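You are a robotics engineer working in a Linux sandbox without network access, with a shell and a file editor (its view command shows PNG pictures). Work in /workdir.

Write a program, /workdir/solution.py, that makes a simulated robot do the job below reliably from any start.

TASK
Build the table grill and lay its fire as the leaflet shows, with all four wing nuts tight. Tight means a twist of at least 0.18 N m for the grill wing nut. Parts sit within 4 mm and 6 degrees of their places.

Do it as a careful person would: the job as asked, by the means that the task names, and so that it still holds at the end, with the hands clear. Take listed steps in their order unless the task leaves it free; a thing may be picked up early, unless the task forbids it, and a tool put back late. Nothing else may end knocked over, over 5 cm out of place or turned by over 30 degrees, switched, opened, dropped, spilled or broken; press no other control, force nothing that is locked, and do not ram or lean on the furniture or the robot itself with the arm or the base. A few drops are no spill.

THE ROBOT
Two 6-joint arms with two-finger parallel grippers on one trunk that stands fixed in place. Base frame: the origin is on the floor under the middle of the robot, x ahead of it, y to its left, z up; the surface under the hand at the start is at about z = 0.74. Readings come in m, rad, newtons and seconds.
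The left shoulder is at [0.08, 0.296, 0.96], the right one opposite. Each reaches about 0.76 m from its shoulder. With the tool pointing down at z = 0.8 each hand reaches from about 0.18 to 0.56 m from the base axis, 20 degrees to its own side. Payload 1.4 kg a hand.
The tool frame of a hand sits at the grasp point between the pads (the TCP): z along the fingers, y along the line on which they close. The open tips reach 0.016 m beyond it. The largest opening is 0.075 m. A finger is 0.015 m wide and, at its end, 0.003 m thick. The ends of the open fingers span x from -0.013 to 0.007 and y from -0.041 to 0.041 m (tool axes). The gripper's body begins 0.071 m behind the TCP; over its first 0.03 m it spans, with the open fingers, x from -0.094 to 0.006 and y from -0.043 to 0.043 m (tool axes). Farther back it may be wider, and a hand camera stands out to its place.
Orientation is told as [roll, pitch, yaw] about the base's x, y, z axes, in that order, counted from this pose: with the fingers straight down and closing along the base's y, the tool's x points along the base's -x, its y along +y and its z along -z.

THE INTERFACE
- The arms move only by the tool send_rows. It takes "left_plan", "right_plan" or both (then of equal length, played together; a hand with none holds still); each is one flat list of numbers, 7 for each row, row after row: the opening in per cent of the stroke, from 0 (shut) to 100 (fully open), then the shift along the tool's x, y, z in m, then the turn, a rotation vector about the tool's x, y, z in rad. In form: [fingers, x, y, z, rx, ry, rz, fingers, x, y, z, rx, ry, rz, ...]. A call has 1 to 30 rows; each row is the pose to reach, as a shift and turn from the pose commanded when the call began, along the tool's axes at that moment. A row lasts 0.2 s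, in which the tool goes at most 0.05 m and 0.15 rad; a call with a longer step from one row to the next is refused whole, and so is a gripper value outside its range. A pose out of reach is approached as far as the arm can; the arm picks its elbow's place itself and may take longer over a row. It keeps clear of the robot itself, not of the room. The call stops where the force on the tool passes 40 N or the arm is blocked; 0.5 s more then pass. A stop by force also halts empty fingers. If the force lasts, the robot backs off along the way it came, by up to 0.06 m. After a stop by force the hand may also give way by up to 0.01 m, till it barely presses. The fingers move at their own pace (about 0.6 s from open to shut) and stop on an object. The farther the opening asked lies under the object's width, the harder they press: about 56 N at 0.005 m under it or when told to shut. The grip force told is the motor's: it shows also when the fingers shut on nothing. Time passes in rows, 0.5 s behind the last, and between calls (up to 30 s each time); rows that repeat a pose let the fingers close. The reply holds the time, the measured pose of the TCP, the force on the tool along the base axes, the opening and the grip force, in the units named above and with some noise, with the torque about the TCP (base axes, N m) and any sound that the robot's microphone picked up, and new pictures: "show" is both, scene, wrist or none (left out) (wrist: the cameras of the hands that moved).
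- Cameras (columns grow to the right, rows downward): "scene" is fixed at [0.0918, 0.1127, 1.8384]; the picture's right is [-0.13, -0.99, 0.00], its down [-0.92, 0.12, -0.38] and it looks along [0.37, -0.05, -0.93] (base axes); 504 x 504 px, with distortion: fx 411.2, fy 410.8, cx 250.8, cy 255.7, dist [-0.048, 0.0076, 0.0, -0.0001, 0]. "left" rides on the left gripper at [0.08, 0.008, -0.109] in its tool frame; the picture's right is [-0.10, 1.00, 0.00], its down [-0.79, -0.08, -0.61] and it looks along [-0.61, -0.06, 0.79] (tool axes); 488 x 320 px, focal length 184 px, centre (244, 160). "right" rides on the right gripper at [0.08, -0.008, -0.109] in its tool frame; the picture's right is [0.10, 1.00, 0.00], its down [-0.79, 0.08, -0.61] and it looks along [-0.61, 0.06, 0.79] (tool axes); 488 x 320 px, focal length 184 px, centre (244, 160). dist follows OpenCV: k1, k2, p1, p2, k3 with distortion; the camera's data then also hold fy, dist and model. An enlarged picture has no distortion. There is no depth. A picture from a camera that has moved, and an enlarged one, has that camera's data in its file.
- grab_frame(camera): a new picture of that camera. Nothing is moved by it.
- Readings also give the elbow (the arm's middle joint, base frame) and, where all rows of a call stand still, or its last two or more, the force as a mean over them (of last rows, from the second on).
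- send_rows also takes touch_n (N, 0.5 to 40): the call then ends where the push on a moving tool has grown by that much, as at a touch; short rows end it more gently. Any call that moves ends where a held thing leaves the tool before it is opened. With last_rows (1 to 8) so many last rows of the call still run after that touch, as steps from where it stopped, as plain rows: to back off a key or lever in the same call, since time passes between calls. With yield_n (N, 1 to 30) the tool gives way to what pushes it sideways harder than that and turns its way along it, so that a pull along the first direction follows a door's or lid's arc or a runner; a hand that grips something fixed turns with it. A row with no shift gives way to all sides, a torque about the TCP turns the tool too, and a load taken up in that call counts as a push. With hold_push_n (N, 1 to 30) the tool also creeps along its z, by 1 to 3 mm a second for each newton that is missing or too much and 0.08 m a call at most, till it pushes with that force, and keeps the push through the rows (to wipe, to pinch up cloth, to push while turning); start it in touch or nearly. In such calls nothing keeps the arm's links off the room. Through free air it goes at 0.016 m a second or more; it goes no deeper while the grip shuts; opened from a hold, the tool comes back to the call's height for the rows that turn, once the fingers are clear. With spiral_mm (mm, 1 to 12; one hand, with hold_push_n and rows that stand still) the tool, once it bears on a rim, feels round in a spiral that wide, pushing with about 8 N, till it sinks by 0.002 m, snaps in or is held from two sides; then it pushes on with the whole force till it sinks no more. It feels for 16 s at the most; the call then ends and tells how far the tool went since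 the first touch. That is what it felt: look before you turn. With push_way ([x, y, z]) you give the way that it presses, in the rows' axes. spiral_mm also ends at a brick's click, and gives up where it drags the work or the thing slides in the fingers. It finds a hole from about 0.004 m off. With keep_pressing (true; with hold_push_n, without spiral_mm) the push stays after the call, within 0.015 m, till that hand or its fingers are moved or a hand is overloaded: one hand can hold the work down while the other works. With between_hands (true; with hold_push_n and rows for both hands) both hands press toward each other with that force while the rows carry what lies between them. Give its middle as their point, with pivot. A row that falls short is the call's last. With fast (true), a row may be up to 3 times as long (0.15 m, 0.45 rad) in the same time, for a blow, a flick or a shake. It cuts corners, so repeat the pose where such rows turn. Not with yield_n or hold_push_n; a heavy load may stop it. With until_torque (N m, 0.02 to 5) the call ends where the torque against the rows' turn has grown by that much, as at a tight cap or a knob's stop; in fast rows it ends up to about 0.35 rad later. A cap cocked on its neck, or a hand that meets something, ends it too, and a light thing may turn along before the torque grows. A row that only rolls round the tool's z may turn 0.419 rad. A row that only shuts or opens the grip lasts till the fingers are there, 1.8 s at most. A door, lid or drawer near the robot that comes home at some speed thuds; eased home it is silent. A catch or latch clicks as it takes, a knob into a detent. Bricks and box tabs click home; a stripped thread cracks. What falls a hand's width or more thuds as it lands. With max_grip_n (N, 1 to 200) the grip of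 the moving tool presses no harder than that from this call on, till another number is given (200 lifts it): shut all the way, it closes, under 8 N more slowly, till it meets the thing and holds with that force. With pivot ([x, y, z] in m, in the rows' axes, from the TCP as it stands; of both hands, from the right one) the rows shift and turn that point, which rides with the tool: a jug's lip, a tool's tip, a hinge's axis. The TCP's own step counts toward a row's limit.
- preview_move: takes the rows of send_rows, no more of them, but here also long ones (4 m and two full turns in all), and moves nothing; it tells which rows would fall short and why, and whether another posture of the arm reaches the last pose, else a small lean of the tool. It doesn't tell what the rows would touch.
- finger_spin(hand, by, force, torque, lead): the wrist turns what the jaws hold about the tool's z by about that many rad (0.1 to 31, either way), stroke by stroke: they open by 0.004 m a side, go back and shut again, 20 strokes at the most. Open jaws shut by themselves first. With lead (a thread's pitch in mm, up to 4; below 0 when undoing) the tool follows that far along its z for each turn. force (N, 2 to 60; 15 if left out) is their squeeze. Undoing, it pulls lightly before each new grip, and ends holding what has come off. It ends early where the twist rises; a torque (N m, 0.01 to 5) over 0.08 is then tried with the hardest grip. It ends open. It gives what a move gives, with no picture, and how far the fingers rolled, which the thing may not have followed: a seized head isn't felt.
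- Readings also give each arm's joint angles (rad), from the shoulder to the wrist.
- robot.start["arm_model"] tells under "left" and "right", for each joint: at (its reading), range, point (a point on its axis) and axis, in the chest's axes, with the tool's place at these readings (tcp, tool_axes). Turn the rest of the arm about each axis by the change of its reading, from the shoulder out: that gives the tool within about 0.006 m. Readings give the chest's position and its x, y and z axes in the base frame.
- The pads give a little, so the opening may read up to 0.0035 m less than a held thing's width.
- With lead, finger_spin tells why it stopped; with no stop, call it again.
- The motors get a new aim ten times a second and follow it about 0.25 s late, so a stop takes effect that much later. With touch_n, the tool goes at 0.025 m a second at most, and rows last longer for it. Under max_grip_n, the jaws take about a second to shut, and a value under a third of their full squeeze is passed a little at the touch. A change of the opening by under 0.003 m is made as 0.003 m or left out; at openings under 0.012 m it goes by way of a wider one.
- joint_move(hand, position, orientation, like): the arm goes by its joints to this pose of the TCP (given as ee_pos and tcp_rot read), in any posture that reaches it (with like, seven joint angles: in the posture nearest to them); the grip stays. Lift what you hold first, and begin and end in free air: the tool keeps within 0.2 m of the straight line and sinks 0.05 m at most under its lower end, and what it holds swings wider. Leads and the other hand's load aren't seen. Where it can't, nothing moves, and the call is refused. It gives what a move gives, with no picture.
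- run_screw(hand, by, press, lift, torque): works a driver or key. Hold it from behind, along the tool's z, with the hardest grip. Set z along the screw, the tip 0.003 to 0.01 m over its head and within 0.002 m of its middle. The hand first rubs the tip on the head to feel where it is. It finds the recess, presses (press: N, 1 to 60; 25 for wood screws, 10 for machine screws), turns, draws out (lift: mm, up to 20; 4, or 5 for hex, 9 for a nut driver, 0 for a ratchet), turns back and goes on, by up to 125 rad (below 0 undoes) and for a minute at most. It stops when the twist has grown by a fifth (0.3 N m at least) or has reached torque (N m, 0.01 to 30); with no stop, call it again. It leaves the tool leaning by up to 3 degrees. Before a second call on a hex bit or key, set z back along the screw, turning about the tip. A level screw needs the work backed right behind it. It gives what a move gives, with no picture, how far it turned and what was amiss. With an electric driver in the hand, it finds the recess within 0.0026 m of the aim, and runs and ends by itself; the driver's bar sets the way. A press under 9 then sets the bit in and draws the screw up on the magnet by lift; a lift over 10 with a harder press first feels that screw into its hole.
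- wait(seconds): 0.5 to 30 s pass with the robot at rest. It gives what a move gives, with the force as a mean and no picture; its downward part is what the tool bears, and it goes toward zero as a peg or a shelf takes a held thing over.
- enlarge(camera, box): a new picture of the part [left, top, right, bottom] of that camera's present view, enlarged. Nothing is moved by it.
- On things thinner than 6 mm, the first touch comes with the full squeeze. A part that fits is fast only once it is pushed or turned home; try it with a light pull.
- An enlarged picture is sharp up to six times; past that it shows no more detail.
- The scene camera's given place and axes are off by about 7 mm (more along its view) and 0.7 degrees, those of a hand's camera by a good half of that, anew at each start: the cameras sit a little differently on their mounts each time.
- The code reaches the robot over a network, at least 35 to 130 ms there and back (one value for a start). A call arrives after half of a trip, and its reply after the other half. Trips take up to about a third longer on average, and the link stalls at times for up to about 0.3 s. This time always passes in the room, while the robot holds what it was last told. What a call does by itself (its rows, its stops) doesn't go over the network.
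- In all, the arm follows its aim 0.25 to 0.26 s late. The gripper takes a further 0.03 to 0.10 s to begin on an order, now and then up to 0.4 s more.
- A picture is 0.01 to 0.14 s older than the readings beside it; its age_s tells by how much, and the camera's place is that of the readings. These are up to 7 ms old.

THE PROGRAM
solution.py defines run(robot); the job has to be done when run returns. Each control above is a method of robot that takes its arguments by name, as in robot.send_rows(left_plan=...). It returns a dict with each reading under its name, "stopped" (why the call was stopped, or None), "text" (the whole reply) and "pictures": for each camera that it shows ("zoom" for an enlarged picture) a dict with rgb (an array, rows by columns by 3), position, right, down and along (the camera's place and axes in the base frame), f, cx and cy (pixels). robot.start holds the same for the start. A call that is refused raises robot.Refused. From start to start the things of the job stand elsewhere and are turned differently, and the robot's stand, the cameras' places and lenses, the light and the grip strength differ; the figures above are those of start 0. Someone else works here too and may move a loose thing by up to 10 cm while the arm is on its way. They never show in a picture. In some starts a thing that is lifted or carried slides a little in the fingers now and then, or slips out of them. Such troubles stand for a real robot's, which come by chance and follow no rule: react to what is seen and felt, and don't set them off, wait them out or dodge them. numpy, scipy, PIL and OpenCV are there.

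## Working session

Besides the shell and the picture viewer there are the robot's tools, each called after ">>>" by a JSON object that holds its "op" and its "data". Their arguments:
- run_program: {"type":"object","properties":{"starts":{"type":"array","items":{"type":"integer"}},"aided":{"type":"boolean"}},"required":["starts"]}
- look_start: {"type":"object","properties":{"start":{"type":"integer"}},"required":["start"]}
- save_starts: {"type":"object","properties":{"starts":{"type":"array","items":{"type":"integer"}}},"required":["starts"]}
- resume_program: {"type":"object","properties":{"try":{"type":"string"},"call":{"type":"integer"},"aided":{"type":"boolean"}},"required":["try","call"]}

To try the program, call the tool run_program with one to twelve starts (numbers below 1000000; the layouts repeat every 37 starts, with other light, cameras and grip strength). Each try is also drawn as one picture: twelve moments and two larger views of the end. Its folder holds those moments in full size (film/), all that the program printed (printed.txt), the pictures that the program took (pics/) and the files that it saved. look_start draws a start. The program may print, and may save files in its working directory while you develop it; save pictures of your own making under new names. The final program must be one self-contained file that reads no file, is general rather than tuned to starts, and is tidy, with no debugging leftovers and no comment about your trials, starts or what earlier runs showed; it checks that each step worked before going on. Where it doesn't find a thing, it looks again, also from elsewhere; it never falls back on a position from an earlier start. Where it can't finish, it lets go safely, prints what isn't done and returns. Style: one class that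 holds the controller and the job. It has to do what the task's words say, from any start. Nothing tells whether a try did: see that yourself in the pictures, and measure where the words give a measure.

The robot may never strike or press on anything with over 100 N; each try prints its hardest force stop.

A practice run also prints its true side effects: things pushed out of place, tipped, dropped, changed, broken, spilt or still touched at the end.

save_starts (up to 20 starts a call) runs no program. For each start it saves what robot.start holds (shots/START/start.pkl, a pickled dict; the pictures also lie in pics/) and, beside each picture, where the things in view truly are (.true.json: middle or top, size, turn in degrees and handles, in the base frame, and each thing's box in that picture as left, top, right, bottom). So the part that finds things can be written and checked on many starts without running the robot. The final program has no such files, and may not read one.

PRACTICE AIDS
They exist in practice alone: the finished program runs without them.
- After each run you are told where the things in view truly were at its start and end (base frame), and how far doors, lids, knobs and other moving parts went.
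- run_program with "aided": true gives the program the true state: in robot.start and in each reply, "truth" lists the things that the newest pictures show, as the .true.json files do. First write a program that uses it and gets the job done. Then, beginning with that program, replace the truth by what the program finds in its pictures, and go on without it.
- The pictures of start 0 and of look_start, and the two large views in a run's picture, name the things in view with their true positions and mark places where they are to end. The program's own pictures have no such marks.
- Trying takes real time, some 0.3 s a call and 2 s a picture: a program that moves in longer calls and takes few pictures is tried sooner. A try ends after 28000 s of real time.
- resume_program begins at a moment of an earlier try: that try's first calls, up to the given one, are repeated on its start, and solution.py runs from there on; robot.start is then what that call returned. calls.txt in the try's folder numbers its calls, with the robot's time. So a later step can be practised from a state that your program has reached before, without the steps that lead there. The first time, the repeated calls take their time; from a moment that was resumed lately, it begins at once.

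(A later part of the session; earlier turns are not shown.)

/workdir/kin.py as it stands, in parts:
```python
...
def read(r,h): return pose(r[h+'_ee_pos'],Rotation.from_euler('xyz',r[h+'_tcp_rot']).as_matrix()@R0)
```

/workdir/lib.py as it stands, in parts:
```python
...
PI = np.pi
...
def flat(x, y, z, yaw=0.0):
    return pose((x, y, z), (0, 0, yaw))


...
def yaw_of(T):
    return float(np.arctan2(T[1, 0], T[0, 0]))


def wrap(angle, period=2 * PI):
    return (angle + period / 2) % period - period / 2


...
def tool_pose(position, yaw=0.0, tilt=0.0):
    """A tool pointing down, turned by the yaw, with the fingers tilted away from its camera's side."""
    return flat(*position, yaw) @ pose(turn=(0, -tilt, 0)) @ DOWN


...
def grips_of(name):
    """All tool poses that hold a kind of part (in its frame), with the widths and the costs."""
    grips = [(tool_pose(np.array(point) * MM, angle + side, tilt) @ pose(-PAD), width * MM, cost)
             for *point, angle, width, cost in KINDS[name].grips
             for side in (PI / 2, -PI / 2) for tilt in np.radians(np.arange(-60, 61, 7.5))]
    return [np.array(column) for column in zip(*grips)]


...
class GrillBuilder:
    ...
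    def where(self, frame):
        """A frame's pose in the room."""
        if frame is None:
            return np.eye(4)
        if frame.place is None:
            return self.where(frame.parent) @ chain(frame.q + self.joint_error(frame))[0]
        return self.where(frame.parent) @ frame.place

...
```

```bash
cd /workdir; cat src/5_job.py
```

```text
# ---------------------------------------------------------------- the controller and the job

class GrillBuilder:
    """Keeps the estimate of robot and parts, moves the arms and carries out the leaflet's steps.

    A frame has a parent (none for the room), a place in it, and a slice of the filter's covariance.
    """

    def __init__(self, robot):
        self.robot = robot
        self.frames, self.things, self.cov = [], [], np.zeros((0, 0))
        self.plate, self.reply, self.clues, self.sites = None, robot.start, [], []
        self.scene = self.add_frame("scene", None, told_pose(robot.start["pictures"]["scene"]), spread_of(7, 12))
        self.arms = [self.add_arm(name, side) for name, side in (("left", 1), ("right", -1))]
        self.add_thing("trunk", None, np.eye(4), spread_of(0.1, 0.1))

    # ------------------------------------------------------------ the estimate

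    def add_frame(self, name, parent, place, spread, **more):
        first = len(self.cov)
        self.cov = block_diag(self.cov, np.diag(np.square(spread)))
        self.frames.append(Bag(at=slice(first, len(self.cov)), name=name, parent=parent, place=place, **more))
        return self.frames[-1]

    def add_thing(self, name, parent, place, spread):
        self.things.append(self.add_frame(f"{name} {len(self.frames)}", parent, place, spread, kind=name,
                                          body=KINDS[name].body, seat=None))
        return self.things[-1]

    def add_arm(self, name, side):
        start = self.robot.start
        foot = pose(np.add(start["chest position"], start["arm_model"][name]["point"][0]))
        told = self.told_tool(start, name)
        mount = inv(told) @ told_pose(start["pictures"][name])
        q = joints_for(inv(foot) @ told)
        base = self.add_frame(f"{name} base", None, foot, spread_of(3, 10))
        joints = self.add_frame(f"{name} joints", base, None, JOINT_ERRORS.ravel(), q=q, errors=np.zeros((4, 6)))
        tool = self.add_frame(f"{name} tool", joints, np.eye(4), spread_of(5, 35))
        camera = self.add_frame(name, tool, mount, spread_of((3, 3, 6), 6))
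        return Bag(name=name, side=side, foot=foot, mount=mount, base=base, joints=joints, tool=tool, camera=camera,
                   aim=None, bias=np.zeros(6), friction=FRICTION, opening=STROKE, width=start[f"{name}_grip_width"],
                   held=None, empty_bias=None, release=STROKE, parked=False)

    @staticmethod
    def told_tool(reply, name):
        return pose(reply[f"{name}_ee_pos"], Rotation.from_euler("xyz", reply[f"{name}_tcp_rot"]).as_matrix()) @ DOWN

    def where(self, frame):
        """A frame's pose in the room."""
        if frame is None:
            return np.eye(4)
        if frame.place is None:
            return self.where(frame.parent) @ chain(frame.q + self.joint_error(frame))[0]
        return self.where(frame.parent) @ frame.place

    @staticmethod
    def joint_error(joints):
        return (joints.errors * error_weights(joints.q)).sum(0)

    def influence(self, frame):
        """How each of the filter's errors moves a frame, as a step of the room."""
        if frame is None:
            return np.zeros((6, len(self.cov)))
        moves = self.influence(frame.parent)
        if frame.place is None:
            _, points, axes = chain(frame.q + self.joint_error(frame))
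            turns = carry(self.where(frame.parent)) @ np.c_[np.cross(points, axes), axes].T
            moves[:, frame.at] = np.hstack([turns * weights for weights in error_weights(frame.q)])
        else:
            moves[:, frame.at] = carry(self.where(frame))
        return moves

    def correct(self, change):
        for frame in self.frames:
            if frame.place is None:
                frame.errors = frame.errors + change[frame.at].reshape(4, 6)
            else:
                frame.place = frame.place @ step(change[frame.at])

    def doubt(self, frame, spread, about=np.eye(4)):
        """Add uncertainty to a frame, given at a pose in its own axes."""
        moves = carry(about) * spread
        self.cov[frame.at, frame.at] += moves @ moves.T

    def put(self, frame, parent, place, spread, about=np.eye(4)):
        """Start the estimate of a frame anew."""
        frame.parent, frame.place = parent, place
        self.cov[frame.at] = self.cov[:, frame.at] = 0
        self.doubt(frame, spread, about)

    def note_posture(self, arm, told):
        """Take a new reading of the tool; the passing joint errors fade with the way that was gone."""
        joints = arm.joints
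        q = joints_for(inv(arm.foot) @ told)
        if np.isnan(q).any():
            return
        keep = np.repeat(np.exp(-abs(q - joints.q).sum() / np.array([np.inf, np.inf, 1.0, 0.006])), 6)
        joints.q, joints.errors = q, joints.errors * keep.reshape(4, 6)
        self.cov[joints.at] *= keep[:, None]
        self.cov[:, joints.at] *= keep
        self.cov[joints.at, joints.at] += np.diag(JOINT_ERRORS.ravel() ** 2 * (1 - keep ** 2))

    # ------------------------------------------------------------ seeing

    def picture(self, camera, box, zoom):
        """A view of a box of a camera's picture, pieced together from enlargements."""
        size = np.array(self.robot.start["pictures"][camera.name]["rgb"].shape[1::-1])
        low, high = np.clip(box, 0, size)
        tile = np.ceil(size / np.clip((size / np.maximum(high - low, 1)).min(), zoom, 5.9))
        spare = np.maximum(tile - (high - low), 0) / 2
        first, last = np.clip([low - spare, high + spare - tile], 0, size - tile)
        counts = np.ceil((last - first - 4).clip(0) / (tile - 6)).astype(int) + 1
        tiles = [self.robot.enlarge(camera=camera.name, box=[int(n) for n in (u, v, u + tile[0], v + tile[1])])
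                 ["pictures"]["zoom"] for u in np.linspace(first[0], last[0], counts[0])
                 for v in np.linspace(first[1], last[1], counts[1])]
        view = view_of(tiles)
        view.camera = camera
        for arm in self.arms:
            if camera is arm.camera:
                self.note_posture(arm, view.told @ inv(arm.mount))
        return view

    def picture_of(self, camera, points, margin=0.008, zoom=1.9):
        """A view that holds these points of the room as far as the camera sees them."""
        lens = self.robot.start["pictures"][camera.name]
        seen = apply(inv(self.where(camera)), points)
        pixels = project(Bag(f=lens["f"], centre=np.array([lens["cx"], lens["cy"]])), seen)
        border = margin * lens["f"] / max(seen[:, 2].mean(), 0.1) + 2
        low, high = pixels.min(0) - border, pixels.max(0) + border
        if camera is not self.scene:
            high[1] = min(high[1], 240)
        return self.picture(camera, (low, high), zoom)

    def screens(self, camera, without=()):
        """What may stand in a camera's way: the things and the hands."""
        back = inv(self.where(camera))
        found = [(thing.body, back @ self.where(thing), 0.0003) for thing in self.things if thing not in without]
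        for arm in self.arms:
            tool = back @ self.where(arm.tool)
            if arm.tool not in without:
                found += [(body, tool @ place, 0.001) for body, place in zip(FINGERS, finger_places(arm.width))]
                found.append((HOUSING if camera is arm.camera else PALM, tool, 0.002))
        return found

    def group(self, thing):
        """A thing with all that rides on it."""
        return [thing] + [other for other in self.things if other.parent is thing]

    def fit(self, view, frame, items, screens):
        """Fit items to a view, within what the estimate allows for their frame."""
        eye, T = self.where(view.camera), self.where(frame)
        moves = carry(inv(T)) @ (self.influence(frame) - self.influence(view.camera))
        corners = np.vstack([apply(place, body.box) for body, place in items])
        ray = np.r_[corners.mean(0) - apply(inv(T), eye[:3, 3]), 0, 0, 0]
        size = norm(np.ptp(corners, axis=0))
        # The models are good to a tenth of a millimetre or two, which tells the more on the distance.
        blur = 0.0002 + 0.0003 * norm(ray)
        noise = np.diag(np.r_[[blur] * 3, [blur / size] * 3] ** 2) + np.outer(ray, ray) * (blur / size) ** 2
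        spread = np.linalg.cholesky(moves @ self.cov @ moves.T + noise)
        fit = align(view, items, inv(eye) @ T, spread, screens)
        fit.gain = self.cov @ moves.T @ np.linalg.inv(spread).T
        fit.step = spread @ fit.moved
        return fit

    def measure(self, view, frame, items=None, least=SEEN, wide=False):
        """Update the estimate by a frame's fit in a view. Gives the fit; its score is under least if it failed.

        With wide, a doubtful fit is tried again as if the thing had shifted and the arm erred more than is usual.
        """
        members = [frame] if items else self.group(frame)
        items = items or [(part.body, np.eye(4) if part is frame else part.place) for part in members]
        screens = self.screens(view.camera, members)
        fit = self.fit(view, frame, items, screens)
        if wide and fit.score < 0.7:
            before = self.cov.copy()
            self.unsettle(frame, view.camera)
            second = self.fit(view, frame, items, screens)
            if second.score > max(fit.score + 0.07, least) and len(second.points) > 0.6 * len(fit.points):
                fit = second
            else:
                self.cov = before
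        # After a long step the fit is repeated, since the filter is linear only over short ones.
        if fit.score >= least and (norm(fit.step[:3]) > 0.004 or norm(fit.step[3:]) > 0.03):
            self.correct(fit.gain @ fit.moved)
            fit = self.fit(view, frame, items, self.screens(view.camera, members))
        if fit.score >= least:
            self.correct(fit.gain @ fit.moved)
            self.cov -= fit.gain @ (np.eye(6) - np.linalg.inv(fit.information)) @ fit.gain.T
        return fit

    def unsettle(self, thing, camera):
        """Allow for a thing's having slid in the fingers or on its support, and for an unusual error of the arm."""
        for arm in self.arms:
            if thing is arm.held:
                return self.doubt(thing, spread_of((3, 1, 3), (50, 100, 50)), inv(thing.place) @ pose(PAD))
        self.doubt(thing, spread_of((3, 3, 0.2), (2, 2, 40)), pose(turn=self.where(thing)[:3, :3].T))
        for arm in self.arms:
            if camera is arm.camera:
                slow = arm.joints.at.start + np.arange(12, 18)
                self.cov[slow, slow] += 0.008 ** 2

    def corners(self, *things):
        return np.vstack([apply(self.where(thing), thing.body.box) for thing in things])

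    def look(self, camera, thing, margin=0.008):
        """Picture a thing and measure it. Gives the fit."""
        return self.measure(self.picture_of(camera, self.corners(thing), margin), thing, wide=True)

    # ------------------------------------------------------------ moving

    def call(self, control, **arguments):
        reply = self.reply = getattr(self.robot, control)(**arguments)
        for arm in self.arms:
            self.note_posture(arm, self.told_tool(reply, arm.name))
            arm.width = reply[f"{arm.name}_grip_width"]
        for arm in self.arms:
            if arm.held and (arm.width < 0.0007 or "left the tool" in (reply["stopped"] or "")):
                arm.aim, part = None, arm.held
                self.forget(part)
                raise RuntimeError(f"the {part.kind} slipped out of the fingers")
        return reply

    def posture(self, arm, tool):
        """The joint readings at which the tool truly has this pose, or these poses."""
        q = joints_for(inv(self.where(arm.base)) @ tool @ inv(arm.tool.place))
        return q - self.joint_error(arm.joints)

    def tools_at(self, arm, postures):
        base, error = self.where(arm.base), self.joint_error(arm.joints)
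        return np.array([base @ chain(q + error)[0] @ arm.tool.place for q in postures])

    def relax(self, arm):
        """Command the arm to where it stands, which ends any push and makes its aim known."""
        arm.aim = np.clip(arm.joints.q + arm.bias, *LIMITS)
        T = arm.foot @ chain(arm.aim)[0] @ DOWN
        self.call("joint_move", hand=arm.name, position=T[:3, 3].tolist(),
                  orientation=Rotation.from_matrix(T[:3, :3]).as_euler("xyz").tolist())

    def send(self, arm, aims, **options):
        """Send one row for each of these aims of the joints. Gives the reason if the robot stopped them."""
        if arm.aim is None:
            self.relax(arm)
        scale = 3 if options.get("fast") else 1
        path = [arm.aim]
        for aim, length in zip(aims, row_lengths([arm.aim, *aims], 0.047 * scale, 0.143 * scale)):
            path += list(np.linspace(path[-1], aim, int(length) + 2)[1:])
        for first in range(0, len(path) - 1, 30):
            start = inv(chain(path[first])[0])
            rows = [(100 * arm.opening / STROKE, *unstep(start @ chain(q)[0])) for q in path[first + 1:][:30]]
            reply = self.call("send_rows", **{f"{arm.name}_plan": np.ravel(rows).tolist()}, **options)
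            if reply["stopped"] or "out of reach" in reply["text"]:
                arm.aim = None
                return reply["stopped"] or "out of reach"
        arm.aim = path[-1]
        return None

    def drive(self, arm, postures, speed=1.0, learn=0.3, **options):
        """Follow a path of postures; each moving joint is aimed ahead by what its friction holds it back."""
        if arm.aim is None:
            self.relax(arm)
        arm.parked = False
        start = trail = arm.joints.q
        aims, play = [], 0.0012
        for q in paced([start, *postures], speed):
            trail = np.clip(trail, q - play, q + play)
            aims.append(q + arm.bias + arm.friction * (q - trail) / play)
        stopped = self.send(arm, aims, **options)
        if not stopped:
            miss = np.where(abs(q - start) > 0.01, q - arm.joints.q, 0).clip(-0.05 * learn, 0.05 * learn)
            arm.bias = np.clip(arm.bias + learn * miss, -0.06, 0.06)
            if not arm.held:
                arm.friction = np.clip(arm.friction + 0.1 * miss * (q - trail) / play, 0.4 * FRICTION, 2 * FRICTION)
        return stopped

    def straight(self, arm, tool, start=None):
        """Postures along the straight way of the tool to a pose."""
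        start = self.where(arm.tool) if start is None else start
        way = unstep(inv(start) @ tool)
        count = int(max(norm(way[:3]) / 0.01, norm(way[3:]) / 0.08)) + 1
        return self.posture(arm, between(start, tool, np.arange(1, count + 1) / count))

    def move(self, arm, tool, speed=0.5, **options):
        """Move the tool straight to a pose."""
        postures = self.straight(arm, tool)
        if leeway(postures).min() < -0.01:
            raise RuntimeError(f"the {arm.name} arm cannot reach its aim")
        return self.drive(arm, postures, speed, **options)

    def nudge(self, arm, tool, points, upward):
        """Bring points of the tool's frame to where that pose has them, by as few joints as pays."""
        _, pivots, axes = chain(arm.joints.q)
        here = apply(self.where(arm.tool), points)
        weights = np.array([1, 1, upward]) / np.sqrt(len(points))
        miss = ((apply(tool, points) - here) * weights).ravel()
        levers = np.array([(np.cross(axis, here - apply(arm.foot, pivot)) * weights).ravel()
                           for pivot, axis in zip(pivots, axes)]).T
        choices = []
        for joints in (np.arange(1, 64)[:, None] >> np.arange(6)) & 1:
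            used = levers * joints
            change = np.linalg.solve(used.T @ used + 0.01 ** 2 * np.eye(6), used.T @ miss)
            choices.append((norm(miss - used @ change) ** 2 + ((used * LANDING) ** 2).sum() / 2, change))
        return self.drive(arm, [arm.joints.q + min(choices, key=lambda choice: choice[0])[1]])

    def settle(self, arm, tool, points, within, upward=1.0, tries=5):
        """Nudge till no point is farther than this from its place. Tells whether that was so from the first."""
        for done in range(tries):
            miss = (apply(tool, points) - apply(self.where(arm.tool), points)) * (1, 1, upward)
            if norm(miss).max() < within:
                return done == 0
            self.nudge(arm, tool, points, upward)
        return False

    def set_fingers(self, arm, opening, **options):
        arm.opening = float(np.clip(opening, 0, STROKE))
        if arm.aim is None:
            self.relax(arm)
        return self.send(arm, [arm.aim], **options)

    def cloud(self, *without):
        """Points on everything that a hand could hit."""
        points = [apply(self.where(thing), thing.body.cloud) for thing in self.things if thing not in without]
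        if not (self.all("leg stand") and self.all("shield stand")):
            points.append(np.mgrid[0.42:0.75:0.01, -0.3:0.5:0.01, 0.835:0.84:0.01].reshape(3, -1).T)
        return np.vstack(points)

    def lifted(self, arm, tool, level):
        """The tool raised to a level, and drawn toward the arm's foot if it cannot get there otherwise."""
        top = raised(tool, max(level - tool[2, 3], 0))
        inward = (arm.foot - tool)[:3, 3] * (1, 1, 0)
        for pull in np.arange(0, 0.16, 0.015):
            for lean in (0, 0.15, 0.3):
                turn = pose(turn=lean * np.cross(UP, inward) / norm(inward))
                near = pose(top[:3, 3] + pull * inward / norm(inward), (turn @ top)[:3, :3])
                if leeway(self.posture(arm, near)) > 0.02:
                    return near
        return tool

    def route(self, arm, goal, room=0.02):
        """The lowest way through free air to a posture."""
        ends = self.tools_at(arm, [arm.joints.q, goal])
        cloud = self.cloud(arm.held)
        load = arm.held and (arm.held.body, arm.held.place)
        width, routes = max(arm.width, arm.opening), []
        for level in (TABLE, *(ends[:, 2, 3].min() + np.arange(0.02, 0.2, 0.025))):
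            tops = [self.lifted(arm, end, level) for end in ends]
            path = [arm.joints.q, *self.straight(arm, tops[0], ends[0]), *self.straight(arm, tops[1], ends[1])[::-1]]
            path = np.array([*path, goal])
            path = fine(path[leeway(path) > -0.05], 0.05)
            tools = self.tools_at(arm, path)
            rooms = np.array([hand_clearance(tool, width, cloud, load, room) for tool in tools])
            away = [norm((tools - end)[:, :2, 3]) for end in ends]
            needs = np.minimum(min(rooms[0], 0.005) + 0.4 * away[0], min(rooms[-1], 0.005) + 0.4 * away[1])
            routes.append(((rooms - needs.clip(None, room)).min(), path))
            if routes[-1][0] > -0.002:
                break
        spare, path = max(routes, key=lambda route: route[0])
        if spare < -0.8 * room:
            raise RuntimeError(f"the {arm.name} arm has no free way")
        return path[1:]

    def travel(self, arm, tool):
        """Take the tool through free air to a pose, with the other arm out of the way."""
        self.park(*(other for other in self.arms if other is not arm))
        goal = self.posture(arm, tool)
        if leeway(goal) < -0.01:
            raise RuntimeError(f"the {arm.name} arm cannot reach its aim")
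        stopped = self.drive(arm, self.route(arm, goal))
        if stopped:
            raise RuntimeError(f"the {arm.name} arm was stopped on its way: {stopped}")

    def park(self, *arms):
        for arm in arms:
            if not arm.parked:
                aside = joints_for(tool_pose((0.02, 0.28 * arm.side, 0.05), 1.5 * arm.side))
                arm.parked = not self.drive(arm, self.route(arm, aside))
```

```bash
cd /workdir; cat src/6_find.py src/7_plan.py
```

```text
    # ------------------------------------------------------------ finding the things

    def all(self, name):
        return [thing for thing in self.things if thing.kind == name]

    def missing(self):
        """How many things of each kind are not known at present, the big ones first."""
        names = "plate, leaflet, bowl, pan, rack, grate, leg stand, shield stand, handle, log, lighter, nut".split(", ")
        names += [KINDS[stand].load[0] for stand in ("leg stand", "shield stand") if self.all(stand)]
        counts = {name: len(getattr(KINDS[name], "seats", [0])) - len(self.all(name)) for name in names}
        return {name: count for name, count in counts.items() if count > 0}

    def forget(self, thing):
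        """Give up a thing that is not where it was thought to be; the search begins there."""
        self.clues.insert(0, self.where(thing)[:3, 3])
        self.things = [other for other in self.things if other is not thing and other.parent is not thing]
        for arm in self.arms:
            if arm.held is thing:
                arm.held, arm.bias = None, arm.empty_bias

    def adopt(self, view, name, place, rest):
        """Enter a thing that a view shows at this place, with its load if it is a stand."""
        upright = place @ inv(rest)
        thing = self.add_thing(name, None, flat(*upright[:2, 3], TABLE, yaw_of(upright)) @ rest, np.zeros(6))
        self.doubt(thing, spread_of((12, 12, 0.2), (2, 2, 60)), inv(rest))
        if KINDS[name].load:
            load, _, places = KINDS[name].load
            for spot in places:
                self.add_thing(load, thing, pose(np.array(spot) * MM), spread_of((0.6, 0.6, 0.2), (10, 10, 20)))
        self.measure(view, thing, least=0.2)
        self.sites.append(upright[:2, 3])

    def gather(self, view, names, least, area=WORK_AREA, fallen=False):
        """Enter those missing things of these kinds that a view shows; with fallen, however they lie."""
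        for name in names:
            if name not in self.missing():
                continue
            eye, screens = self.where(view.camera), self.screens(view.camera)
            rests = rests_of(name) if fallen and name in ORDER else [np.eye(4)]
            count = 2 * self.missing()[name] + 4
            found = [(*find, rest) for rest in rests for find in recognise(view, eye, name, screens, area, rest, count)]
            for merit, place, rest in sorted(found, key=lambda find: -find[0]):
                apart = all(norm((self.where(twin) - place)[:2, 3]) > 0.025 for twin in self.all(name))
                if merit > least and apart and name in self.missing():
                    self.adopt(view, name, place, rest)

    def survey(self, names, fallen=False):
        """Look for things with the scene camera."""
        self.park(*self.arms)
        lens = self.robot.start["pictures"]["scene"]
        corners = np.vstack([block(*WORK_AREA.T, (TABLE, TABLE + 0.05)), (0.85, 0, 1.0)])
        self.gather(self.picture_of(self.scene, corners, zoom=2.9 * 411 / lens["f"]), names, 0.5, fallen=fallen)

    def viewpoints(self, arm, target, distance):
        """Tool poses from which the hand's camera sees a point past the fingers, with their costs, the best first."""
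        heading = np.arctan2(*(target - arm.foot[:3, 3])[1::-1])
        sighted = arm.mount[:3, 3] + distance * np.array([-0.29, 0, 0.957])
        tools = np.array([tool_pose(target, heading + yaw, tilt) @ pose(-sighted)
                          for yaw in np.arange(-1.75, 1.8, 0.25) for tilt in np.arange(-0.3, 0.8, 0.15)])
        room = leeway(self.posture(arm, tools))
        slant = np.arccos((((tools @ arm.mount)[:, 2, 3] - target[2]) / distance).clip(-1, 1))
        costs = slant ** 2 + 3 * (0.25 - room).clip(0)
        cloud = self.cloud(arm.held)
        load = arm.held and (arm.held.body, arm.held.place)
        return ((costs[i], tools[i]) for i in np.argsort(costs)[:120]
                if room[i] > 0.05 and hand_clearance(tools[i], STROKE, cloud, load, 0.04) > 0.03)

    def visit(self, target, distance):
        """Bring the hand's camera that is best placed for it over a point. Gives its arm, if one gets there."""
        choices = [(*found, arm) for arm in self.arms for found in islice(self.viewpoints(arm, target, distance), 1)]
        if not choices:
            return None
        _, tool, arm = min(choices, key=lambda choice: choice[0])
        arm.opening = STROKE
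        self.travel(arm, tool)
        return arm

    def scan(self, spot, names, least, fallen):
        """Look for things round a spot of the table with a hand's camera."""
        arm = self.visit(np.r_[spot[:2], TABLE], 0.3)
        if arm:
            view = self.picture(arm.camera, ((0, 0), (488, 240)), 1.9)
            for thing in self.things:
                if thing.parent is None and thing.kind != "trunk" and norm(thing.place[:2, 3] - spot[:2]) < 0.2:
                    self.measure(view, thing, least=0.6)
            area = np.clip(spot[:2] + np.array([[-0.18], [0.18]]), *WORK_AREA)
            self.gather(view, names, least, area, fallen)
            self.gather(view, set(names) & {"leaflet"}, least)

    def search(self, names, fallen=False):
        """Look for the missing things of these kinds: where they were, from above, then all over the table."""
        def done():
            return not set(names) & set(self.missing())

        if self.clues and not done():
            self.scan(self.clues[0], names, 0.6, fallen)
        if fallen and not done():
            self.survey(names, fallen)
        for least in (0.6, 0.45) if fallen else (0.6,):
            for spot in [*self.clues[:1], *SWEEP]:
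                if not done():
                    self.scan(np.array(spot), names, least, fallen)
        self.clues = []

    def calibrate(self, arm):
        """Learn where the fingers are in the camera's view, then the arm's errors from views of the foot plate."""
        self.travel(arm, tool_pose((0.3, 0.33 * arm.side, 0.89), 0, -0.25))
        for opening in (STROKE, 0.025, 0.05):
            self.set_fingers(arm, opening)
            view = self.picture(arm.camera, ((164, 105), (324, 210)), 3)
            view.faint = 0.14
            self.measure(view, arm.tool, list(zip(FINGER_TIPS, finger_places(arm.width))), 0.3)
        done = []
        for distance in (0.30, 0.25, 0.22):
            tools = [tool for _, tool in islice(self.viewpoints(arm, self.where(self.plate)[:3, 3], distance), 40)]
            if tools:
                done.append(max(tools, key=lambda tool: min([norm(rotvec(inv(tool) @ t)) for t in done], default=0)))
                self.travel(arm, done[-1])
                self.look(arm.camera, self.plate, margin=0.05 / len(done))

    def best_turn(self, view, thing, turns, spread):
        """Turn a thing about its z by that one of these angles with which it fits a view best, and measure it."""
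        place, scores = thing.place, []
        self.doubt(thing, spread)
        for turn in turns:
            thing.place = place @ flat(0, 0, 0, turn)
            items = [(getattr(KINDS[thing.kind], "marks", thing.body), np.eye(4))]
            scores.append(self.fit(view, thing, items, self.screens(view.camera, [thing])).score)
        thing.place = place @ flat(0, 0, 0, turns[np.argmax(scores)])
        return self.measure(view, thing)
    # ------------------------------------------------------------ planning

    def loose(self, name):
        return [part for part in self.all(name) if part.seat is None]

    def seats(self, name):
        """The free seats of a kind of part as poses on the foot plate, each in all the turns that will do."""
        base = self.all("bowl")[0].seat @ flat(0, 0, -0.026) if name == "shield" else np.eye(4)
        taken = [part.seat for part in self.all(name) if part.seat is not None]
        turns = np.arange(0, 6.2, {"bowl": PI, "nut": PI / 12}.get(name, KINDS[name].period))
        spots = [base @ pose(np.array(spot) * MM) for spot in KINDS[name].seats]
        return [[spot @ flat(0, 0, 0, turn) for turn in turns] for spot in spots
                if all(norm((spot - other)[:3, 3]) > 0.01 for other in taken)]

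    def guides(self, name, seat):
        """The parts that decide where exactly a seat is."""
        if name in ("bowl", "handle", "nut"):
            reach = 0.2 if name == "bowl" else 0.06
            return [leg for leg in self.all("leg") if norm((leg.seat - seat)[:2, 3]) < reach]
        return self.all({"pan": "", "leg": "", "log": "grate", "lighter": "grate"}.get(name, "bowl"))

    def goal(self, name, seat):
        """A seat's pose in the room."""
        guides, shift = self.guides(name, seat), np.eye(4)
        if name in ("bowl", "handle", "nut"):
            due, found = [np.array([apply(getattr(leg, field), STUD_TIP) for leg in guides]) * (1, 1, 0)
                          for field in ("seat", "place")]
            arms = due - due.mean(0)
            yaw = np.cross(arms, found - found.mean(0))[:, 2].sum() / max((arms ** 2).sum(), 1e-9)
            shift = flat(*found.mean(0), yaw) @ pose(-due.mean(0))
        elif guides:
            shift = guides[0].place @ inv(guides[0].seat)
        return self.where(self.plate) @ shift @ seat

    def strain(self, arm, tools, lift):
        """What it costs to work at these tool poses; infinite if they, or the poses above, are out of reach."""
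        room = np.minimum(leeway(self.posture(arm, tools)), leeway(self.posture(arm, raised(tools, lift))))
        sight = PAD - arm.mount[:3, 3]
        tilt, slant = [np.arccos((-tools[..., 2, :3] @ way).clip(-1, 1)) for way in (UP, sight / norm(sight))]
        cost = (tilt / 0.6) ** 2 + 4 * (slant - 0.7).clip(0) ** 2 + 5 * (0.25 - room).clip(0)
        return np.where((room > 0.035) & (tilt < 1.15), cost, np.inf)

    @staticmethod
    def best_opening(tool, width, cloud, lift):
        """The most room that the open hand has on its way down to a pose, and the opening that gives it."""
        choices = []
        for opening in np.minimum(width + np.array([0.02, 0.013, 0.008]), STROKE):
            room = 0.006
            for height in np.linspace(0, lift, 4):
                if room > 0:
                    room = min(room, hand_clearance(raised(tool, height), opening, cloud, far=0.006))
            choices.append((room, opening))
            if room > 0.0055:
                break
        return max(choices)

    def plan(self, part, goals, lift, start=None, limit=np.inf, checks=150, hover=HOVER):
        """The cheapest way to take a part and bring it to one of these poses with one grip, if there is one."""
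        grips, widths, costs = grips_of(part.kind)
        start = self.where(part) if start is None else start
        picks, places = start @ grips, np.array(goals)[:, None] @ grips
        totals = np.array([costs + self.strain(arm, picks, hover) + 1.5 * self.strain(arm, places, lift)
                           for arm in self.arms])
        others, best, known = self.cloud(part), None, {}

        def room(tool, width, at, height):
            key = tuple(np.r_[tool.ravel(), width].round(4))
            if key not in known:
                near = others[norm(others - tool[:3, 3]) < 0.26]
                known[key] = self.best_opening(tool, width, np.vstack([near, apply(at, part.body.cloud)]), height)
            return known[key]

        for index in np.argsort(totals, axis=None):
            side, goal, grip = np.unravel_index(index, totals.shape)
            cost = totals[side, goal, grip]
            if cost >= limit or len(known) > checks:
                break
            first, opening = room(picks[grip], widths[grip], start, hover)
            if first > 0.001:
                second, release = room(places[goal, grip], widths[grip], goals[goal], lift)
                cost += 300 * ((0.005 - np.array([first, second])).clip(0)).sum()
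                if second > 0.001 and cost < limit:
                    limit, best = cost, Bag(arm=self.arms[side], part=part, goal=goal, grip=grips[grip], cost=cost,
                                            width=widths[grip], opening=opening, release=release, hover=hover)
        return best

    def plan_step(self, name):
        """The plan for the hardest of a kind's free seats, with the part that suits it best."""
        plans = []
        for seats in self.seats(name):
            goals, best = [self.goal(name, seat) for seat in seats], None
            for part in self.loose(name):
                best = self.plan(part, goals, KINDS[name].lead * MM + 0.02, limit=best.cost if best else np.inf) or best
            if best:
                best.seat = seats[best.goal]
                plans.append(best)
        return max(plans, key=lambda plan: plan.cost, default=None)

    def free_spots(self, part):
        """Upright poses for a part on the table with room round them, the handiest first."""
        table = ConvexHull(self.sites).equations
        points = np.mgrid[0.24:0.56:0.02, -0.4:0.5:0.02].reshape(2, -1).T
        points = points[(points @ table[:, :2].T + table[:, 2]).max(1) < -0.3 * part.body.high[0]]
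        cloud, used = self.cloud(part), []
        for point in points[np.argsort(norm((points - (0.34, 0)) * (1.5, 1)))]:
            if all(norm(point - other) > 0.05 for other in used):
                near = cloud[norm(cloud[:, :2] - point) < 0.18] * (1, 1, 0) + (0, 0, TABLE + 0.002)
                for yaw in np.arange(0, 2 * PI if part.kind == "bowl" else PI, PI / 6):
                    spot = flat(*point, TABLE, yaw)
                    if (abs(apply(inv(spot), near))[:, :2] - part.body.high[:2]).max(1).min(initial=1) > 0.02:
                        used.append(point)
                        yield spot

    def plan_relay(self, name, limit):
        """The plan to set a part down from where it is brought home at less than this cost, if there is one."""
        goals = [self.goal(name, seat) for seats in self.seats(name) for seat in seats]
        best = None
        for part in self.loose(name) if limit > 0.5 else ():
            for spot in islice(self.free_spots(part), 60):
                second = self.plan(part, goals, KINDS[name].lead * MM + 0.02, spot, limit, checks=30)
                first = second and self.plan(part, [spot], 0.025, limit=(limit - second.cost) / 0.3, checks=30)
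                if first:
                    best, limit, first.spot = first, second.cost + 0.3 * first.cost - 0.1, spot
        return best
```

```bash
cd /workdir; cat src/8_work.py src/dev_base.py src/dev_show.py src/dev_x3.py lg.sh mk.py
```

```text
    # ------------------------------------------------------------ taking and setting

    def approach(self, plan):
        """Bring the open fingers round a part, looking at it on the way."""
        arm, part = plan.arm, plan.part
        planned = self.where(part)
        arm.opening = plan.opening
        self.travel(arm, raised(planned @ plan.grip, plan.hover))
        for height in (0.022, 0.0, None):
            if self.look(arm.camera, part, margin=0.01 + (height or 0)).score < SEEN:
                self.withdraw(arm)
                if part.seat is None:
                    self.forget(part)
                raise RuntimeError(f"the {part.kind} is not where it was")
            if norm(self.corners(part) - apply(planned, part.body.box)).max() > 0.016 and height:
                raise RuntimeError(f"the {part.kind} lies elsewhere than planned")
            if height is not None:
                self.move(arm, raised(self.where(part) @ plan.grip, height))
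        self.settle(arm, self.where(part) @ plan.grip, [PAD], 0.0012)

    def grasp(self, plan):
        arm, part = plan.arm, plan.part
        actual = inv(self.where(arm.tool)) @ self.where(part)
        self.set_fingers(arm, 0, max_grip_n=KINDS[part.kind].squeeze)
        if not max(plan.width - 0.0045, 0.0008) < arm.width < plan.width + 0.003:
            self.set_fingers(arm, plan.opening)
            self.withdraw(arm)
            self.unsettle(part, arm.camera)
            raise RuntimeError(f"the fingers missed the {part.kind}")
        # The pads centre the part and square it up; along them it stays where it was.
        slide = unstep(pose(-PAD) @ actual @ plan.grip @ pose(PAD)) * (1, 0, 1, 0, 1, 0)
        place = pose(PAD) @ step(slide) @ pose(-PAD) @ inv(plan.grip)
        self.put(part, arm.tool, place, spread_of((1.2, 0.6, 1), (40, 60, 25)), inv(place) @ pose(PAD))
        arm.held, arm.empty_bias, arm.release = part, arm.bias, plan.release

    def take(self, plan):
        arm, part = plan.arm, plan.part
        self.approach(plan)
        self.grasp(plan)
        part.seat = None
        self.move(arm, raised(self.where(arm.tool), plan.hover), speed=0.35, learn=0.8)
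        if self.look(arm.camera, part).score < 0.4:
            raise RuntimeError(f"the {part.kind} is not seen in the fingers")

    def withdraw(self, arm, height=0.04):
        self.move(arm, self.lifted(arm, self.where(arm.tool), self.where(arm.tool)[2, 3] + height), speed=0.35)

    def steer(self, arm, seat, shift):
        """The tool's pose at which the held part has this shift from its seat."""
        return pose(shift) @ self.goal(arm.held.kind, seat) @ inv(arm.held.place)

    def sight(self, arm, seat):
        """Measure the held part and what it is to meet in one view. Tells whether the grill was seen."""
        part = arm.held
        view = self.picture_of(arm.camera, self.corners(part, self.plate))
        self.measure(view, part, wide=True)
        seen = self.measure(view, self.plate, least=0.45, wide=True).score > 0.45
        for guide in self.guides(part.kind, seat):
            self.measure(view, guide)
        return seen

    def offset(self, arm, seat):
        """The held part's step from its seat, in the axes of the room."""
        goal, actual = self.goal(arm.held.kind, seat), self.where(arm.held)
        return np.r_[(actual - goal)[:3, 3], rotvec(actual @ inv(goal))]

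    def hover(self, plan, shift):
        """Line the held part up at this shift from its seat."""
        arm, part = plan.arm, plan.part
        foot = apply(part.place, part.body.box[part.body.box[:, 2] < 0.001])
        self.move(arm, self.steer(arm, plan.seat, shift), speed=0.3)
        for _ in range(2):
            self.sight(arm, plan.seat)
            if self.settle(arm, self.steer(arm, plan.seat, shift), foot, KINDS[part.kind].play * MM, 0.3, 3):
                break

    def lower(self, plan, shift, speed=0.1):
        """Lower the held part toward this shift from its seat. Gives the step from the seat that is then seen."""
        self.move(plan.arm, self.steer(plan.arm, plan.seat, shift), speed, learn=0)
        self.sight(plan.arm, plan.seat)
        return self.offset(plan.arm, plan.seat)

    def enter(self, plan):
        """Bring the held part into what guides it; each try that lands on the rim teaches the next its aim."""
        this = KINDS[plan.part.kind]
        lead = touch = this.lead * MM
        aside = np.zeros(2)
        for attempt in range(10):
            self.hover(plan, (*aside, touch + 0.004 + 0.02 * this.body.high[0]))
            offset = self.lower(plan, (*aside, touch - this.push * MM))
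            highest = offset[2] + abs(offset[3:5]) @ this.body.high[1::-1]
            if highest < lead - 0.0022:
                return offset
            touch = np.clip(offset[2], lead, lead + 0.004)
            dither = 0.0002 * min(attempt, 4) * np.array([np.cos(2.4 * attempt), np.sin(2.4 * attempt)])
            aside = np.clip(aside - 0.6 * (offset[:2] - dither), -0.003, 0.003)
        raise RuntimeError(f"the {plan.part.kind} does not go in")

    def set_in(self, plan):
        """Carry the held part to its seat and set it down there."""
        arm, this = plan.arm, KINDS[plan.part.kind]
        self.travel(arm, self.steer(arm, plan.seat, UP * (this.lead * MM + 0.02)))
        if not self.sight(arm, plan.seat):
            raise RuntimeError("the grill is not where it was")
        offset, rest = self.enter(plan), THREAD if plan.part.kind == "nut" else 0
        if offset[2] > rest + 0.02:
            offset = self.lower(plan, UP * (rest + 0.008), 0.2)
        for depth in (0.002, 0.007, 0.014, 0.025):
            if offset[2] > rest + 0.0015:
                offset = self.lower(plan, UP * (rest - depth), 0.12)
        if offset[2] > rest + 0.003:
            raise RuntimeError(f"the {plan.part.kind} does not go home")

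    def let_go(self, arm, parent):
        """End any push and open the fingers; the part is then thought to stay on this parent where it is."""
        part = arm.held
        self.put(part, parent, inv(self.where(parent)) @ self.where(part), spread_of(1.2, (15, 15, 30)))
        arm.held, arm.bias = None, arm.empty_bias
        self.drive(arm, [arm.joints.q], learn=0)
        self.set_fingers(arm, arm.release)

    def set_down(self, arm, spot):
        """Put the held part on the table at this pose."""
        part = arm.held
        self.travel(arm, raised(spot @ inv(part.place), 0.025))
        self.look(arm.camera, part)
        self.move(arm, raised(spot @ inv(part.place), -0.005), speed=0.15, learn=0)
        self.let_go(arm, None)
        self.put(part, None, flat(*part.place[:2, 3], TABLE, yaw_of(part.place)), spread_of((3, 3, 0.2), (2, 2, 50)))
        self.withdraw(arm)

    def leave(self, plan):
        """Let go of a part on its seat, and see that it sits there."""
        arm, part = plan.arm, plan.part
        self.let_go(arm, self.plate)
        part.seat = plan.seat
        part.place = flat(*part.place[:2, 3], plan.seat[2, 3] + THREAD * (part.kind == "nut"), yaw_of(part.place))
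        self.withdraw(arm)
        view = self.picture_of(arm.camera, self.corners(part, self.plate))
        self.measure(view, self.plate, least=0.45)
        self.measure(view, part)

    # ------------------------------------------------------------ the wing nuts

    def widest_stroke(self, nut):
        """The arm, the tilt and the first and last yaw with which a hand can turn a nut farthest."""
        centre, cloud, choices = apply(self.where(nut), NUT_GRIP), self.cloud(nut), []
        cloud = cloud[cloud[:, 2] > centre[2] - 0.008]
        for arm in self.arms:
            yaws = np.arctan2(*(centre - arm.foot[:3, 3])[1::-1]) + np.arange(2.4, -2.4, -0.1)
            for tilt in np.arange(0, 0.7, 0.11):
                tools = np.array([tool_pose(centre, yaw, tilt) @ pose(-PAD) for yaw in yaws])
                free = [room > 0.04 and hand_clearance(tool, 0.046, cloud) > 0.004
                        for room, tool in zip(leeway(self.posture(arm, tools)), tools)]
                for first, last in np.flatnonzero(np.diff([False, *free, False])).reshape(-1, 2):
                    span = yaws[first] - yaws[last - 1]
                    spare = max(span - 3.5, 0) / 2
                    choices.append((min(span, 3.5) - tilt, arm, tilt, yaws[first] - spare, yaws[last - 1] + spare))
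        if not choices:
            raise RuntimeError("a wing nut cannot be reached")
        return max(choices, key=lambda choice: choice[0])[1:]

    def twist(self, arm, nut, tilt, first, last, lift=0.0, speed=1.0, **options):
        """Turn the tool about a nut's stud from one yaw to another."""
        centre = apply(self.where(nut), NUT_GRIP) + UP * lift
        tools = [tool_pose(centre, yaw, tilt) @ pose(-PAD) for yaw in np.linspace(first, last, 25)[1:]]
        return self.drive(arm, self.posture(arm, np.array(tools)), speed, learn=0, **options)

    def hand_yaw(self, arm, near):
        return near + wrap(yaw_of(self.where(arm.tool) @ flat(0, 0, 0, PI / 2)) - PI / 2 + PI - near)

    def find_wings(self, arm, nut):
        """See how a nut stands on its stud."""
        view = self.picture_of(arm.camera, self.corners(nut), 0.045)
        self.measure(view, self.plate, least=0.45)
        self.put(nut, self.plate, flat(*nut.place[:3, 3], yaw_of(nut.place)), spread_of(0.8, (10, 10, 80)))
        if self.measure(view, nut).score < 0.6:
            if self.best_turn(view, nut, np.arange(8) * PI / 8, spread_of(1.5, (0, 0, 120))).score < SEEN:
                raise RuntimeError("a wing nut is not seen on its stud")

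    def stroke(self, arm, nut, tilt, first, last):
        """Turn the gripped nut on. Tells whether it has come tight."""
        quick = nut.turned + first - last < TURNS - 2
        stopped = self.twist(arm, nut, tilt, first, last, -0.001, 2.8 if quick else 0.8, fast=quick, until_torque=0.22)
        for _ in range(8 if stopped else 0):
            yaw = self.hand_yaw(arm, (first + last) / 2)
            if yaw < last + 0.05:
                break
            self.twist(arm, nut, tilt, yaw, yaw - 0.12, speed=0.4)
            if self.reply[f"{arm.name}_ft_torque"][2] > TIGHT:
                return True
        return False

    def tighten(self, nut):
        """Turn a nut down its thread, stroke by stroke, till it bears the twist."""
        arm, tilt, top, bottom = self.widest_stroke(nut)
        yaw = None
        for _ in range(70):
            # The pads take the hub or the wings' tips, whichever lets the stroke begin sooner.
            wings = yaw_of(self.where(nut))
            quarters = np.floor((top + 0.2 - wings) / (PI / 2))
            first = min(wings + quarters * PI / 2, top)
            last = max(bottom, first - PI if top - first < 0.5 else top - 0.15 - PI)
            arm.opening = 0.048
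            if yaw is None:
                self.travel(arm, raised(tool_pose(apply(self.where(nut), NUT_GRIP), first, tilt) @ pose(-PAD), 0.022))
            else:
                self.twist(arm, nut, tilt, yaw, first, 0.003, 2.8, fast=True)
            self.find_wings(arm, nut)
            grip = tool_pose(apply(self.where(nut), NUT_GRIP), first, tilt) @ pose(-PAD)
            self.move(arm, grip, speed=0.4)
            self.settle(arm, grip, [PAD], 0.002, tries=2)
            self.set_fingers(arm, 0, max_grip_n=200)
            first = self.hand_yaw(arm, first)
            tight = self.stroke(arm, nut, tilt, first, last)
            yaw = self.hand_yaw(arm, (first + last) / 2)
            nut.turned += first - yaw
            nut.place = nut.place @ flat(0, 0, (yaw - first) / (2 * PI) * MM, yaw - first)
            arm.opening = 0.048
            self.drive(arm, [arm.joints.q], learn=0)
            if tight:
                self.withdraw(arm, 0.025)
                self.find_wings(arm, nut)
                if nut.place[2, 3] < nut.seat[2, 3] + 0.002:
                    nut.tight = True
                    return
                yaw = None
        raise RuntimeError("a wing nut does not come tight")

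    # ------------------------------------------------------------ the job

    def mount(self, name):
        """Put one more part of a kind in its place."""
        if not self.loose(name):
            self.search([name], fallen=True)
        if name == "bowl":
            arm = self.visit(self.where(self.loose(name)[0])[:3, 3], 0.25)
            view = self.picture_of(arm.camera, self.corners(*self.loose(name)), 0.03)
            self.measure(view, self.loose(name)[0], wide=True)
            self.best_turn(view, self.loose(name)[0], (0, PI), np.zeros(6))
        plan = self.plan_step(name)
        for _ in range(2):
            relay = self.plan_relay(name, plan.cost - 1.5 if plan else np.inf)
            if relay:
                self.take(relay)
                self.set_down(relay.arm, relay.spot)
                plan = self.plan_step(name)
        if plan is None:
            raise RuntimeError(f"no grip brings the {name} to its place")
        self.take(plan)
        self.set_in(plan)
        self.leave(plan)
        if name == "nut":
            plan.part.turned = 0.0
            self.tighten(plan.part)

    def prepare(self):
        self.survey(list(self.missing()))
        self.plate = self.all("plate")[0]
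        for arm in self.arms:
            self.calibrate(arm)
        self.search(list(self.missing()))
# ---- dev only
import pickle, time, signal, os, sys, traceback, json
np.set_printoptions(precision=1, suppress=True, linewidth=200)
class Tap:
    def __init__(s, robot): s.r=robot; s.start=robot.start; s.Refused=robot.Refused; s.n=0; s.t=0; s.f=open('calls.log','w'); s.last=robot.start
    def __getattr__(s, name):
        def f(**k):
            r=getattr(s.r,name)(**k); s.n+=1; s.t=r.get('time',s.t)
            if name!='enlarge':
                s.last=r
                extra={a:(len(b)//7 if a.endswith('plan') else b) for a,b in k.items() if a not in('position','orientation')}
                keep=[l for l in r['text'].split('\n') if not l.startswith(('left_','right_','chest','time'))]
                h='left' if 'left_plan' in k or k.get('hand')=='left' else 'right'
                print(s.n,s.t,name,extra,r['stopped'],r[h+'_contact_force'],r[h+'_ft_torque'],r[h+'_grip_width'],r[h+'_grip_force'],keep,file=s.f,flush=True)
            return r
        return f
def overlay(view,fits,path):
    im=(255*(np.clip(view.rgb,0,255)/255.)**.7).astype(np.uint8)[...,::-1].copy()
    for f in fits:
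        for p,w in zip(project(view,apply(f.T,f.points)),f.fits):
            cv2.circle(im,tuple((p*16).round().astype(int).tolist()),8,(0,255,0) if w>.3 else (255,0,255),-1,cv2.LINE_AA,4)
    cv2.imwrite(path,im,[cv2.IMWRITE_JPEG_QUALITY,88])
class Dev(GrillBuilder):
    def __init__(s, robot, resume=None):
        tap=Tap(robot); s.t0=time.time(); s.logf=open('log.txt','w'); os.makedirs('o',exist_ok=True); os.makedirs('ck',exist_ok=True)
        if resume:
            st,n,start=pickle.load(open(resume,'rb')); s.__dict__.update(st); tap.n=n; tap.start=start; s.robot=tap
            for t in s.things: t.body=KINDS[t.kind].body
            for a in s.arms: a.__dict__.setdefault('friction',FRICTION)
            s.__dict__.setdefault('clues',[])
            if not s.__dict__.get('sites'): s.sites=[s.where(t)[:2,3] for t in s.things if t.kind!='trunk']
            for f in s.frames:
                if hasattr(f,'kind'): f.body=KINDS[f.kind].body
        else: super().__init__(tap)
    def log(s,*a): print('%d %.0fs'%(s.robot.n,s.robot.t),*a,file=s.logf,flush=True)
    def checkpoint(s,tag):
        st={k:v for k,v in s.__dict__.items() if k not in('robot','logf','t0','reply') and not callable(v)}
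        fs=[f for f in s.frames if hasattr(f,'kind')]
        for t in fs: t.body=None
        pickle.dump((st,s.robot.n,s.robot.start),open(f'ck/{s.robot.n}.pkl','wb'))
        for t in fs: t.body=KINDS[t.kind].body
        s.log('== CHECKPOINT',tag,'real %.0f cpu %.0f'%(time.time()-s.t0,time.process_time()))
    def picture(s,*a,**k):
        v=super().picture(*a,**k); v.n=s.robot.n; v.shown=[]; return v
    def measure(s,view,frame,*a,**k):
        f=super().measure(view,frame,*a,**k); view.shown.append(f); overlay(view,view.shown,'o/%04d.jpg'%view.n)
        s.log('   see',frame.name,'%.2f'%f.score,len(f.points),f.step*1000,'m%.1f'%norm(f.moved)); return f
    def send(s,arm,aims,**k):
        r=super().send(arm,aims,**k)
        if r and 'torque' not in r: s.log('   STOP',r)
        return r
    def take(s,plan): show(s,plan); return super().take(plan)
    def lower(s,plan,shift,*a):
        o=super().lower(plan,shift,*a); s.log('  lower',np.array(shift)*1000,'->',o*1000,'F%.0f'%s.reply[plan.arm.name+'_contact_force'][2]); return o
    def nudge(s,arm,tool,points,upward):
        m=lambda:(apply(s.where(arm.tool),points)-apply(tool,points)).mean(0)*1000
        a=m(); q=arm.joints.q; r=super().nudge(arm,tool,points,upward); s.log('   see nudge',a,'->',m(),(arm.joints.q-q)*1000); return r
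    def leave(s,plan):
        super().leave(plan); s.log('RESULT',unstep(inv(plan.seat)@plan.part.place)*1000)
    def find_wings(s,arm,nut):
        super().find_wings(arm,nut); s.log('   see wings',(nut.place-nut.seat)[:3,3]*1000,'yaw %.0f'%np.degrees(wrap(yaw_of(s.where(nut)),PI)))
    def stroke(s,arm,nut,tilt,first,last):
        w=arm.width; m=(apply(s.where(arm.tool),PAD)-apply(s.where(nut),NUT_GRIP))*1000; r=super().stroke(arm,nut,tilt,first,last)
        s.log('  stroke %s tilt %.1f %.2f>%.2f at %.2f sum %.1f w %.0f T %.2f h %.1f'%(arm.name[0],tilt,first,last,s.hand_yaw(arm,last),nut.turned,w*1000,s.reply[arm.name+'_ft_torque'][2],(nut.place-nut.seat)[2,3]*1000),m,r); return r
    def set_down(s,arm,spot): s.log('RELAY to',spot[:2,3]*1000,'%.0f'%np.degrees(yaw_of(spot))); return super().set_down(arm,spot)
    def adopt(s,view,name,place,rest):
        if s.plate: s.log('ADOPT',name,place[:3,3]*1000,'up %.1f'%rest[2,2])
        return super().adopt(view,name,place,rest)
    def mount(s,name):
        r=super().mount(name); s.checkpoint('done '+name); return r
def dev_run(robot, body, limit, resume=None):
    def boom(*a): raise TimeoutError('watchdog')
    signal.signal(signal.SIGALRM,boom); signal.alarm(limit); cv2.setNumThreads(1)
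    d=Dev(robot,resume)
    try: body(d)
    except Exception: d.log(traceback.format_exc()); print(traceback.format_exc()[-120:])
    d.checkpoint('end')
def show(d,plan):
    T=d.where(plan.part)@plan.grip; U=(d.goal(plan.part.kind,plan.seat) if hasattr(plan,'seat') else plan.spot)@plan.grip
    d.log('PLAN',plan.part.name,plan.arm.name,'cost %.1f'%plan.cost,'seat',plan.seat[:2,3]*1000 if hasattr(plan,'seat') else 'table','pad',apply(plan.grip,PAD)*1000,'tilt %.0f'%np.degrees(np.arcsin(-T[2,0])),'yaws %.0f %.0f'%(np.degrees(yaw_of(T@DOWN)),np.degrees(yaw_of(U@DOWN))),'%.0f %.0f'%(plan.opening*1000,plan.release*1000))
def off(d,plan,tag): d.log('  ',tag,d.offset(plan.arm,plan.seat)*1000,'F',d.robot.last[plan.arm.name+'_contact_force'])
def body1(d):
    bowl=d.all('bowl')[0]; bowl.place=bowl.place@flat(0,0,0,PI); bowl.seat=bowl.seat@flat(0,0,0,PI)
    for n in ['grate']+['log']*3+['lighter']*2+['rack','shield']: d.mount(n)
def body0(d):
    for n in ['nut']*2: d.mount(n)
def run(robot):
    if robot.start['time']<390: dev_run(robot,body1,2000,resume='/workdir/runs/015_start1/ck/486.pkl')
    else: dev_run(robot,body0,2000,resume='/workdir/runs/015_start0/ck/514.pkl')
#!/bin/bash
# lg.sh run [pattern] : compact log
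grep -v "   see " runs/$1/log.txt | sed 's/  */ /g; s/\[ /[/g' | cut -c1-${W:-150}
import sys,glob
# mk.py [dev tail] -> solution.py ; always writes lib.py (no tail) for offline use
src='\n\n'.join(open(f).read() for f in sorted(glob.glob('/workdir/src/[0-9]_*.py')))
open('/workdir/lib.py','w').write(src)
if len(sys.argv)>1:
    tail=''.join('\n\n'+open('/workdir/src/'+f+'.py').read() for f in sys.argv[1:] if f!='final')
    open('/workdir/solution.py','w').write(src+tail)
```

```bash
cd /workdir; python3 - <<'E'
s=open('src/8_work.py').read()
s=s.replace("""        return near + wrap(yaw_of(self.where(arm.tool) @ flat(0, 0, 0, PI / 2)) - PI / 2 + PI - near)
""","""        T = self.where(arm.tool)
        return near + wrap(np.arctan2(-T[0, 1], T[1, 1]) - near)
""")
open('src/8_work.py','w').write(s)
E
python3 mk.py dev_base dev_show dev_x3; python3 - <<'E'
import sys; sys.path.insert(0,'/workdir')
from lib import *
for yaw,tilt in ((0.3,0),(1.0,.4),(-2,.6)):
    T=tool_pose((0,0,0),yaw,tilt); print(yaw,np.arctan2(-T[0,1],T[1,1]))
g,w,c=grips_of('nut')
for i in (8,8+17,8+34,8+51): print(w[i],np.arctan2(-g[i][0,1],g[i][1,1]))
E
```

```text
0.3 0.3
1.0 1.0
-2 -2.0
0.016 3.141592653589793
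0.016 -0.0
0.034 1.5707963267948966
0.034 -1.5707963267948966
```

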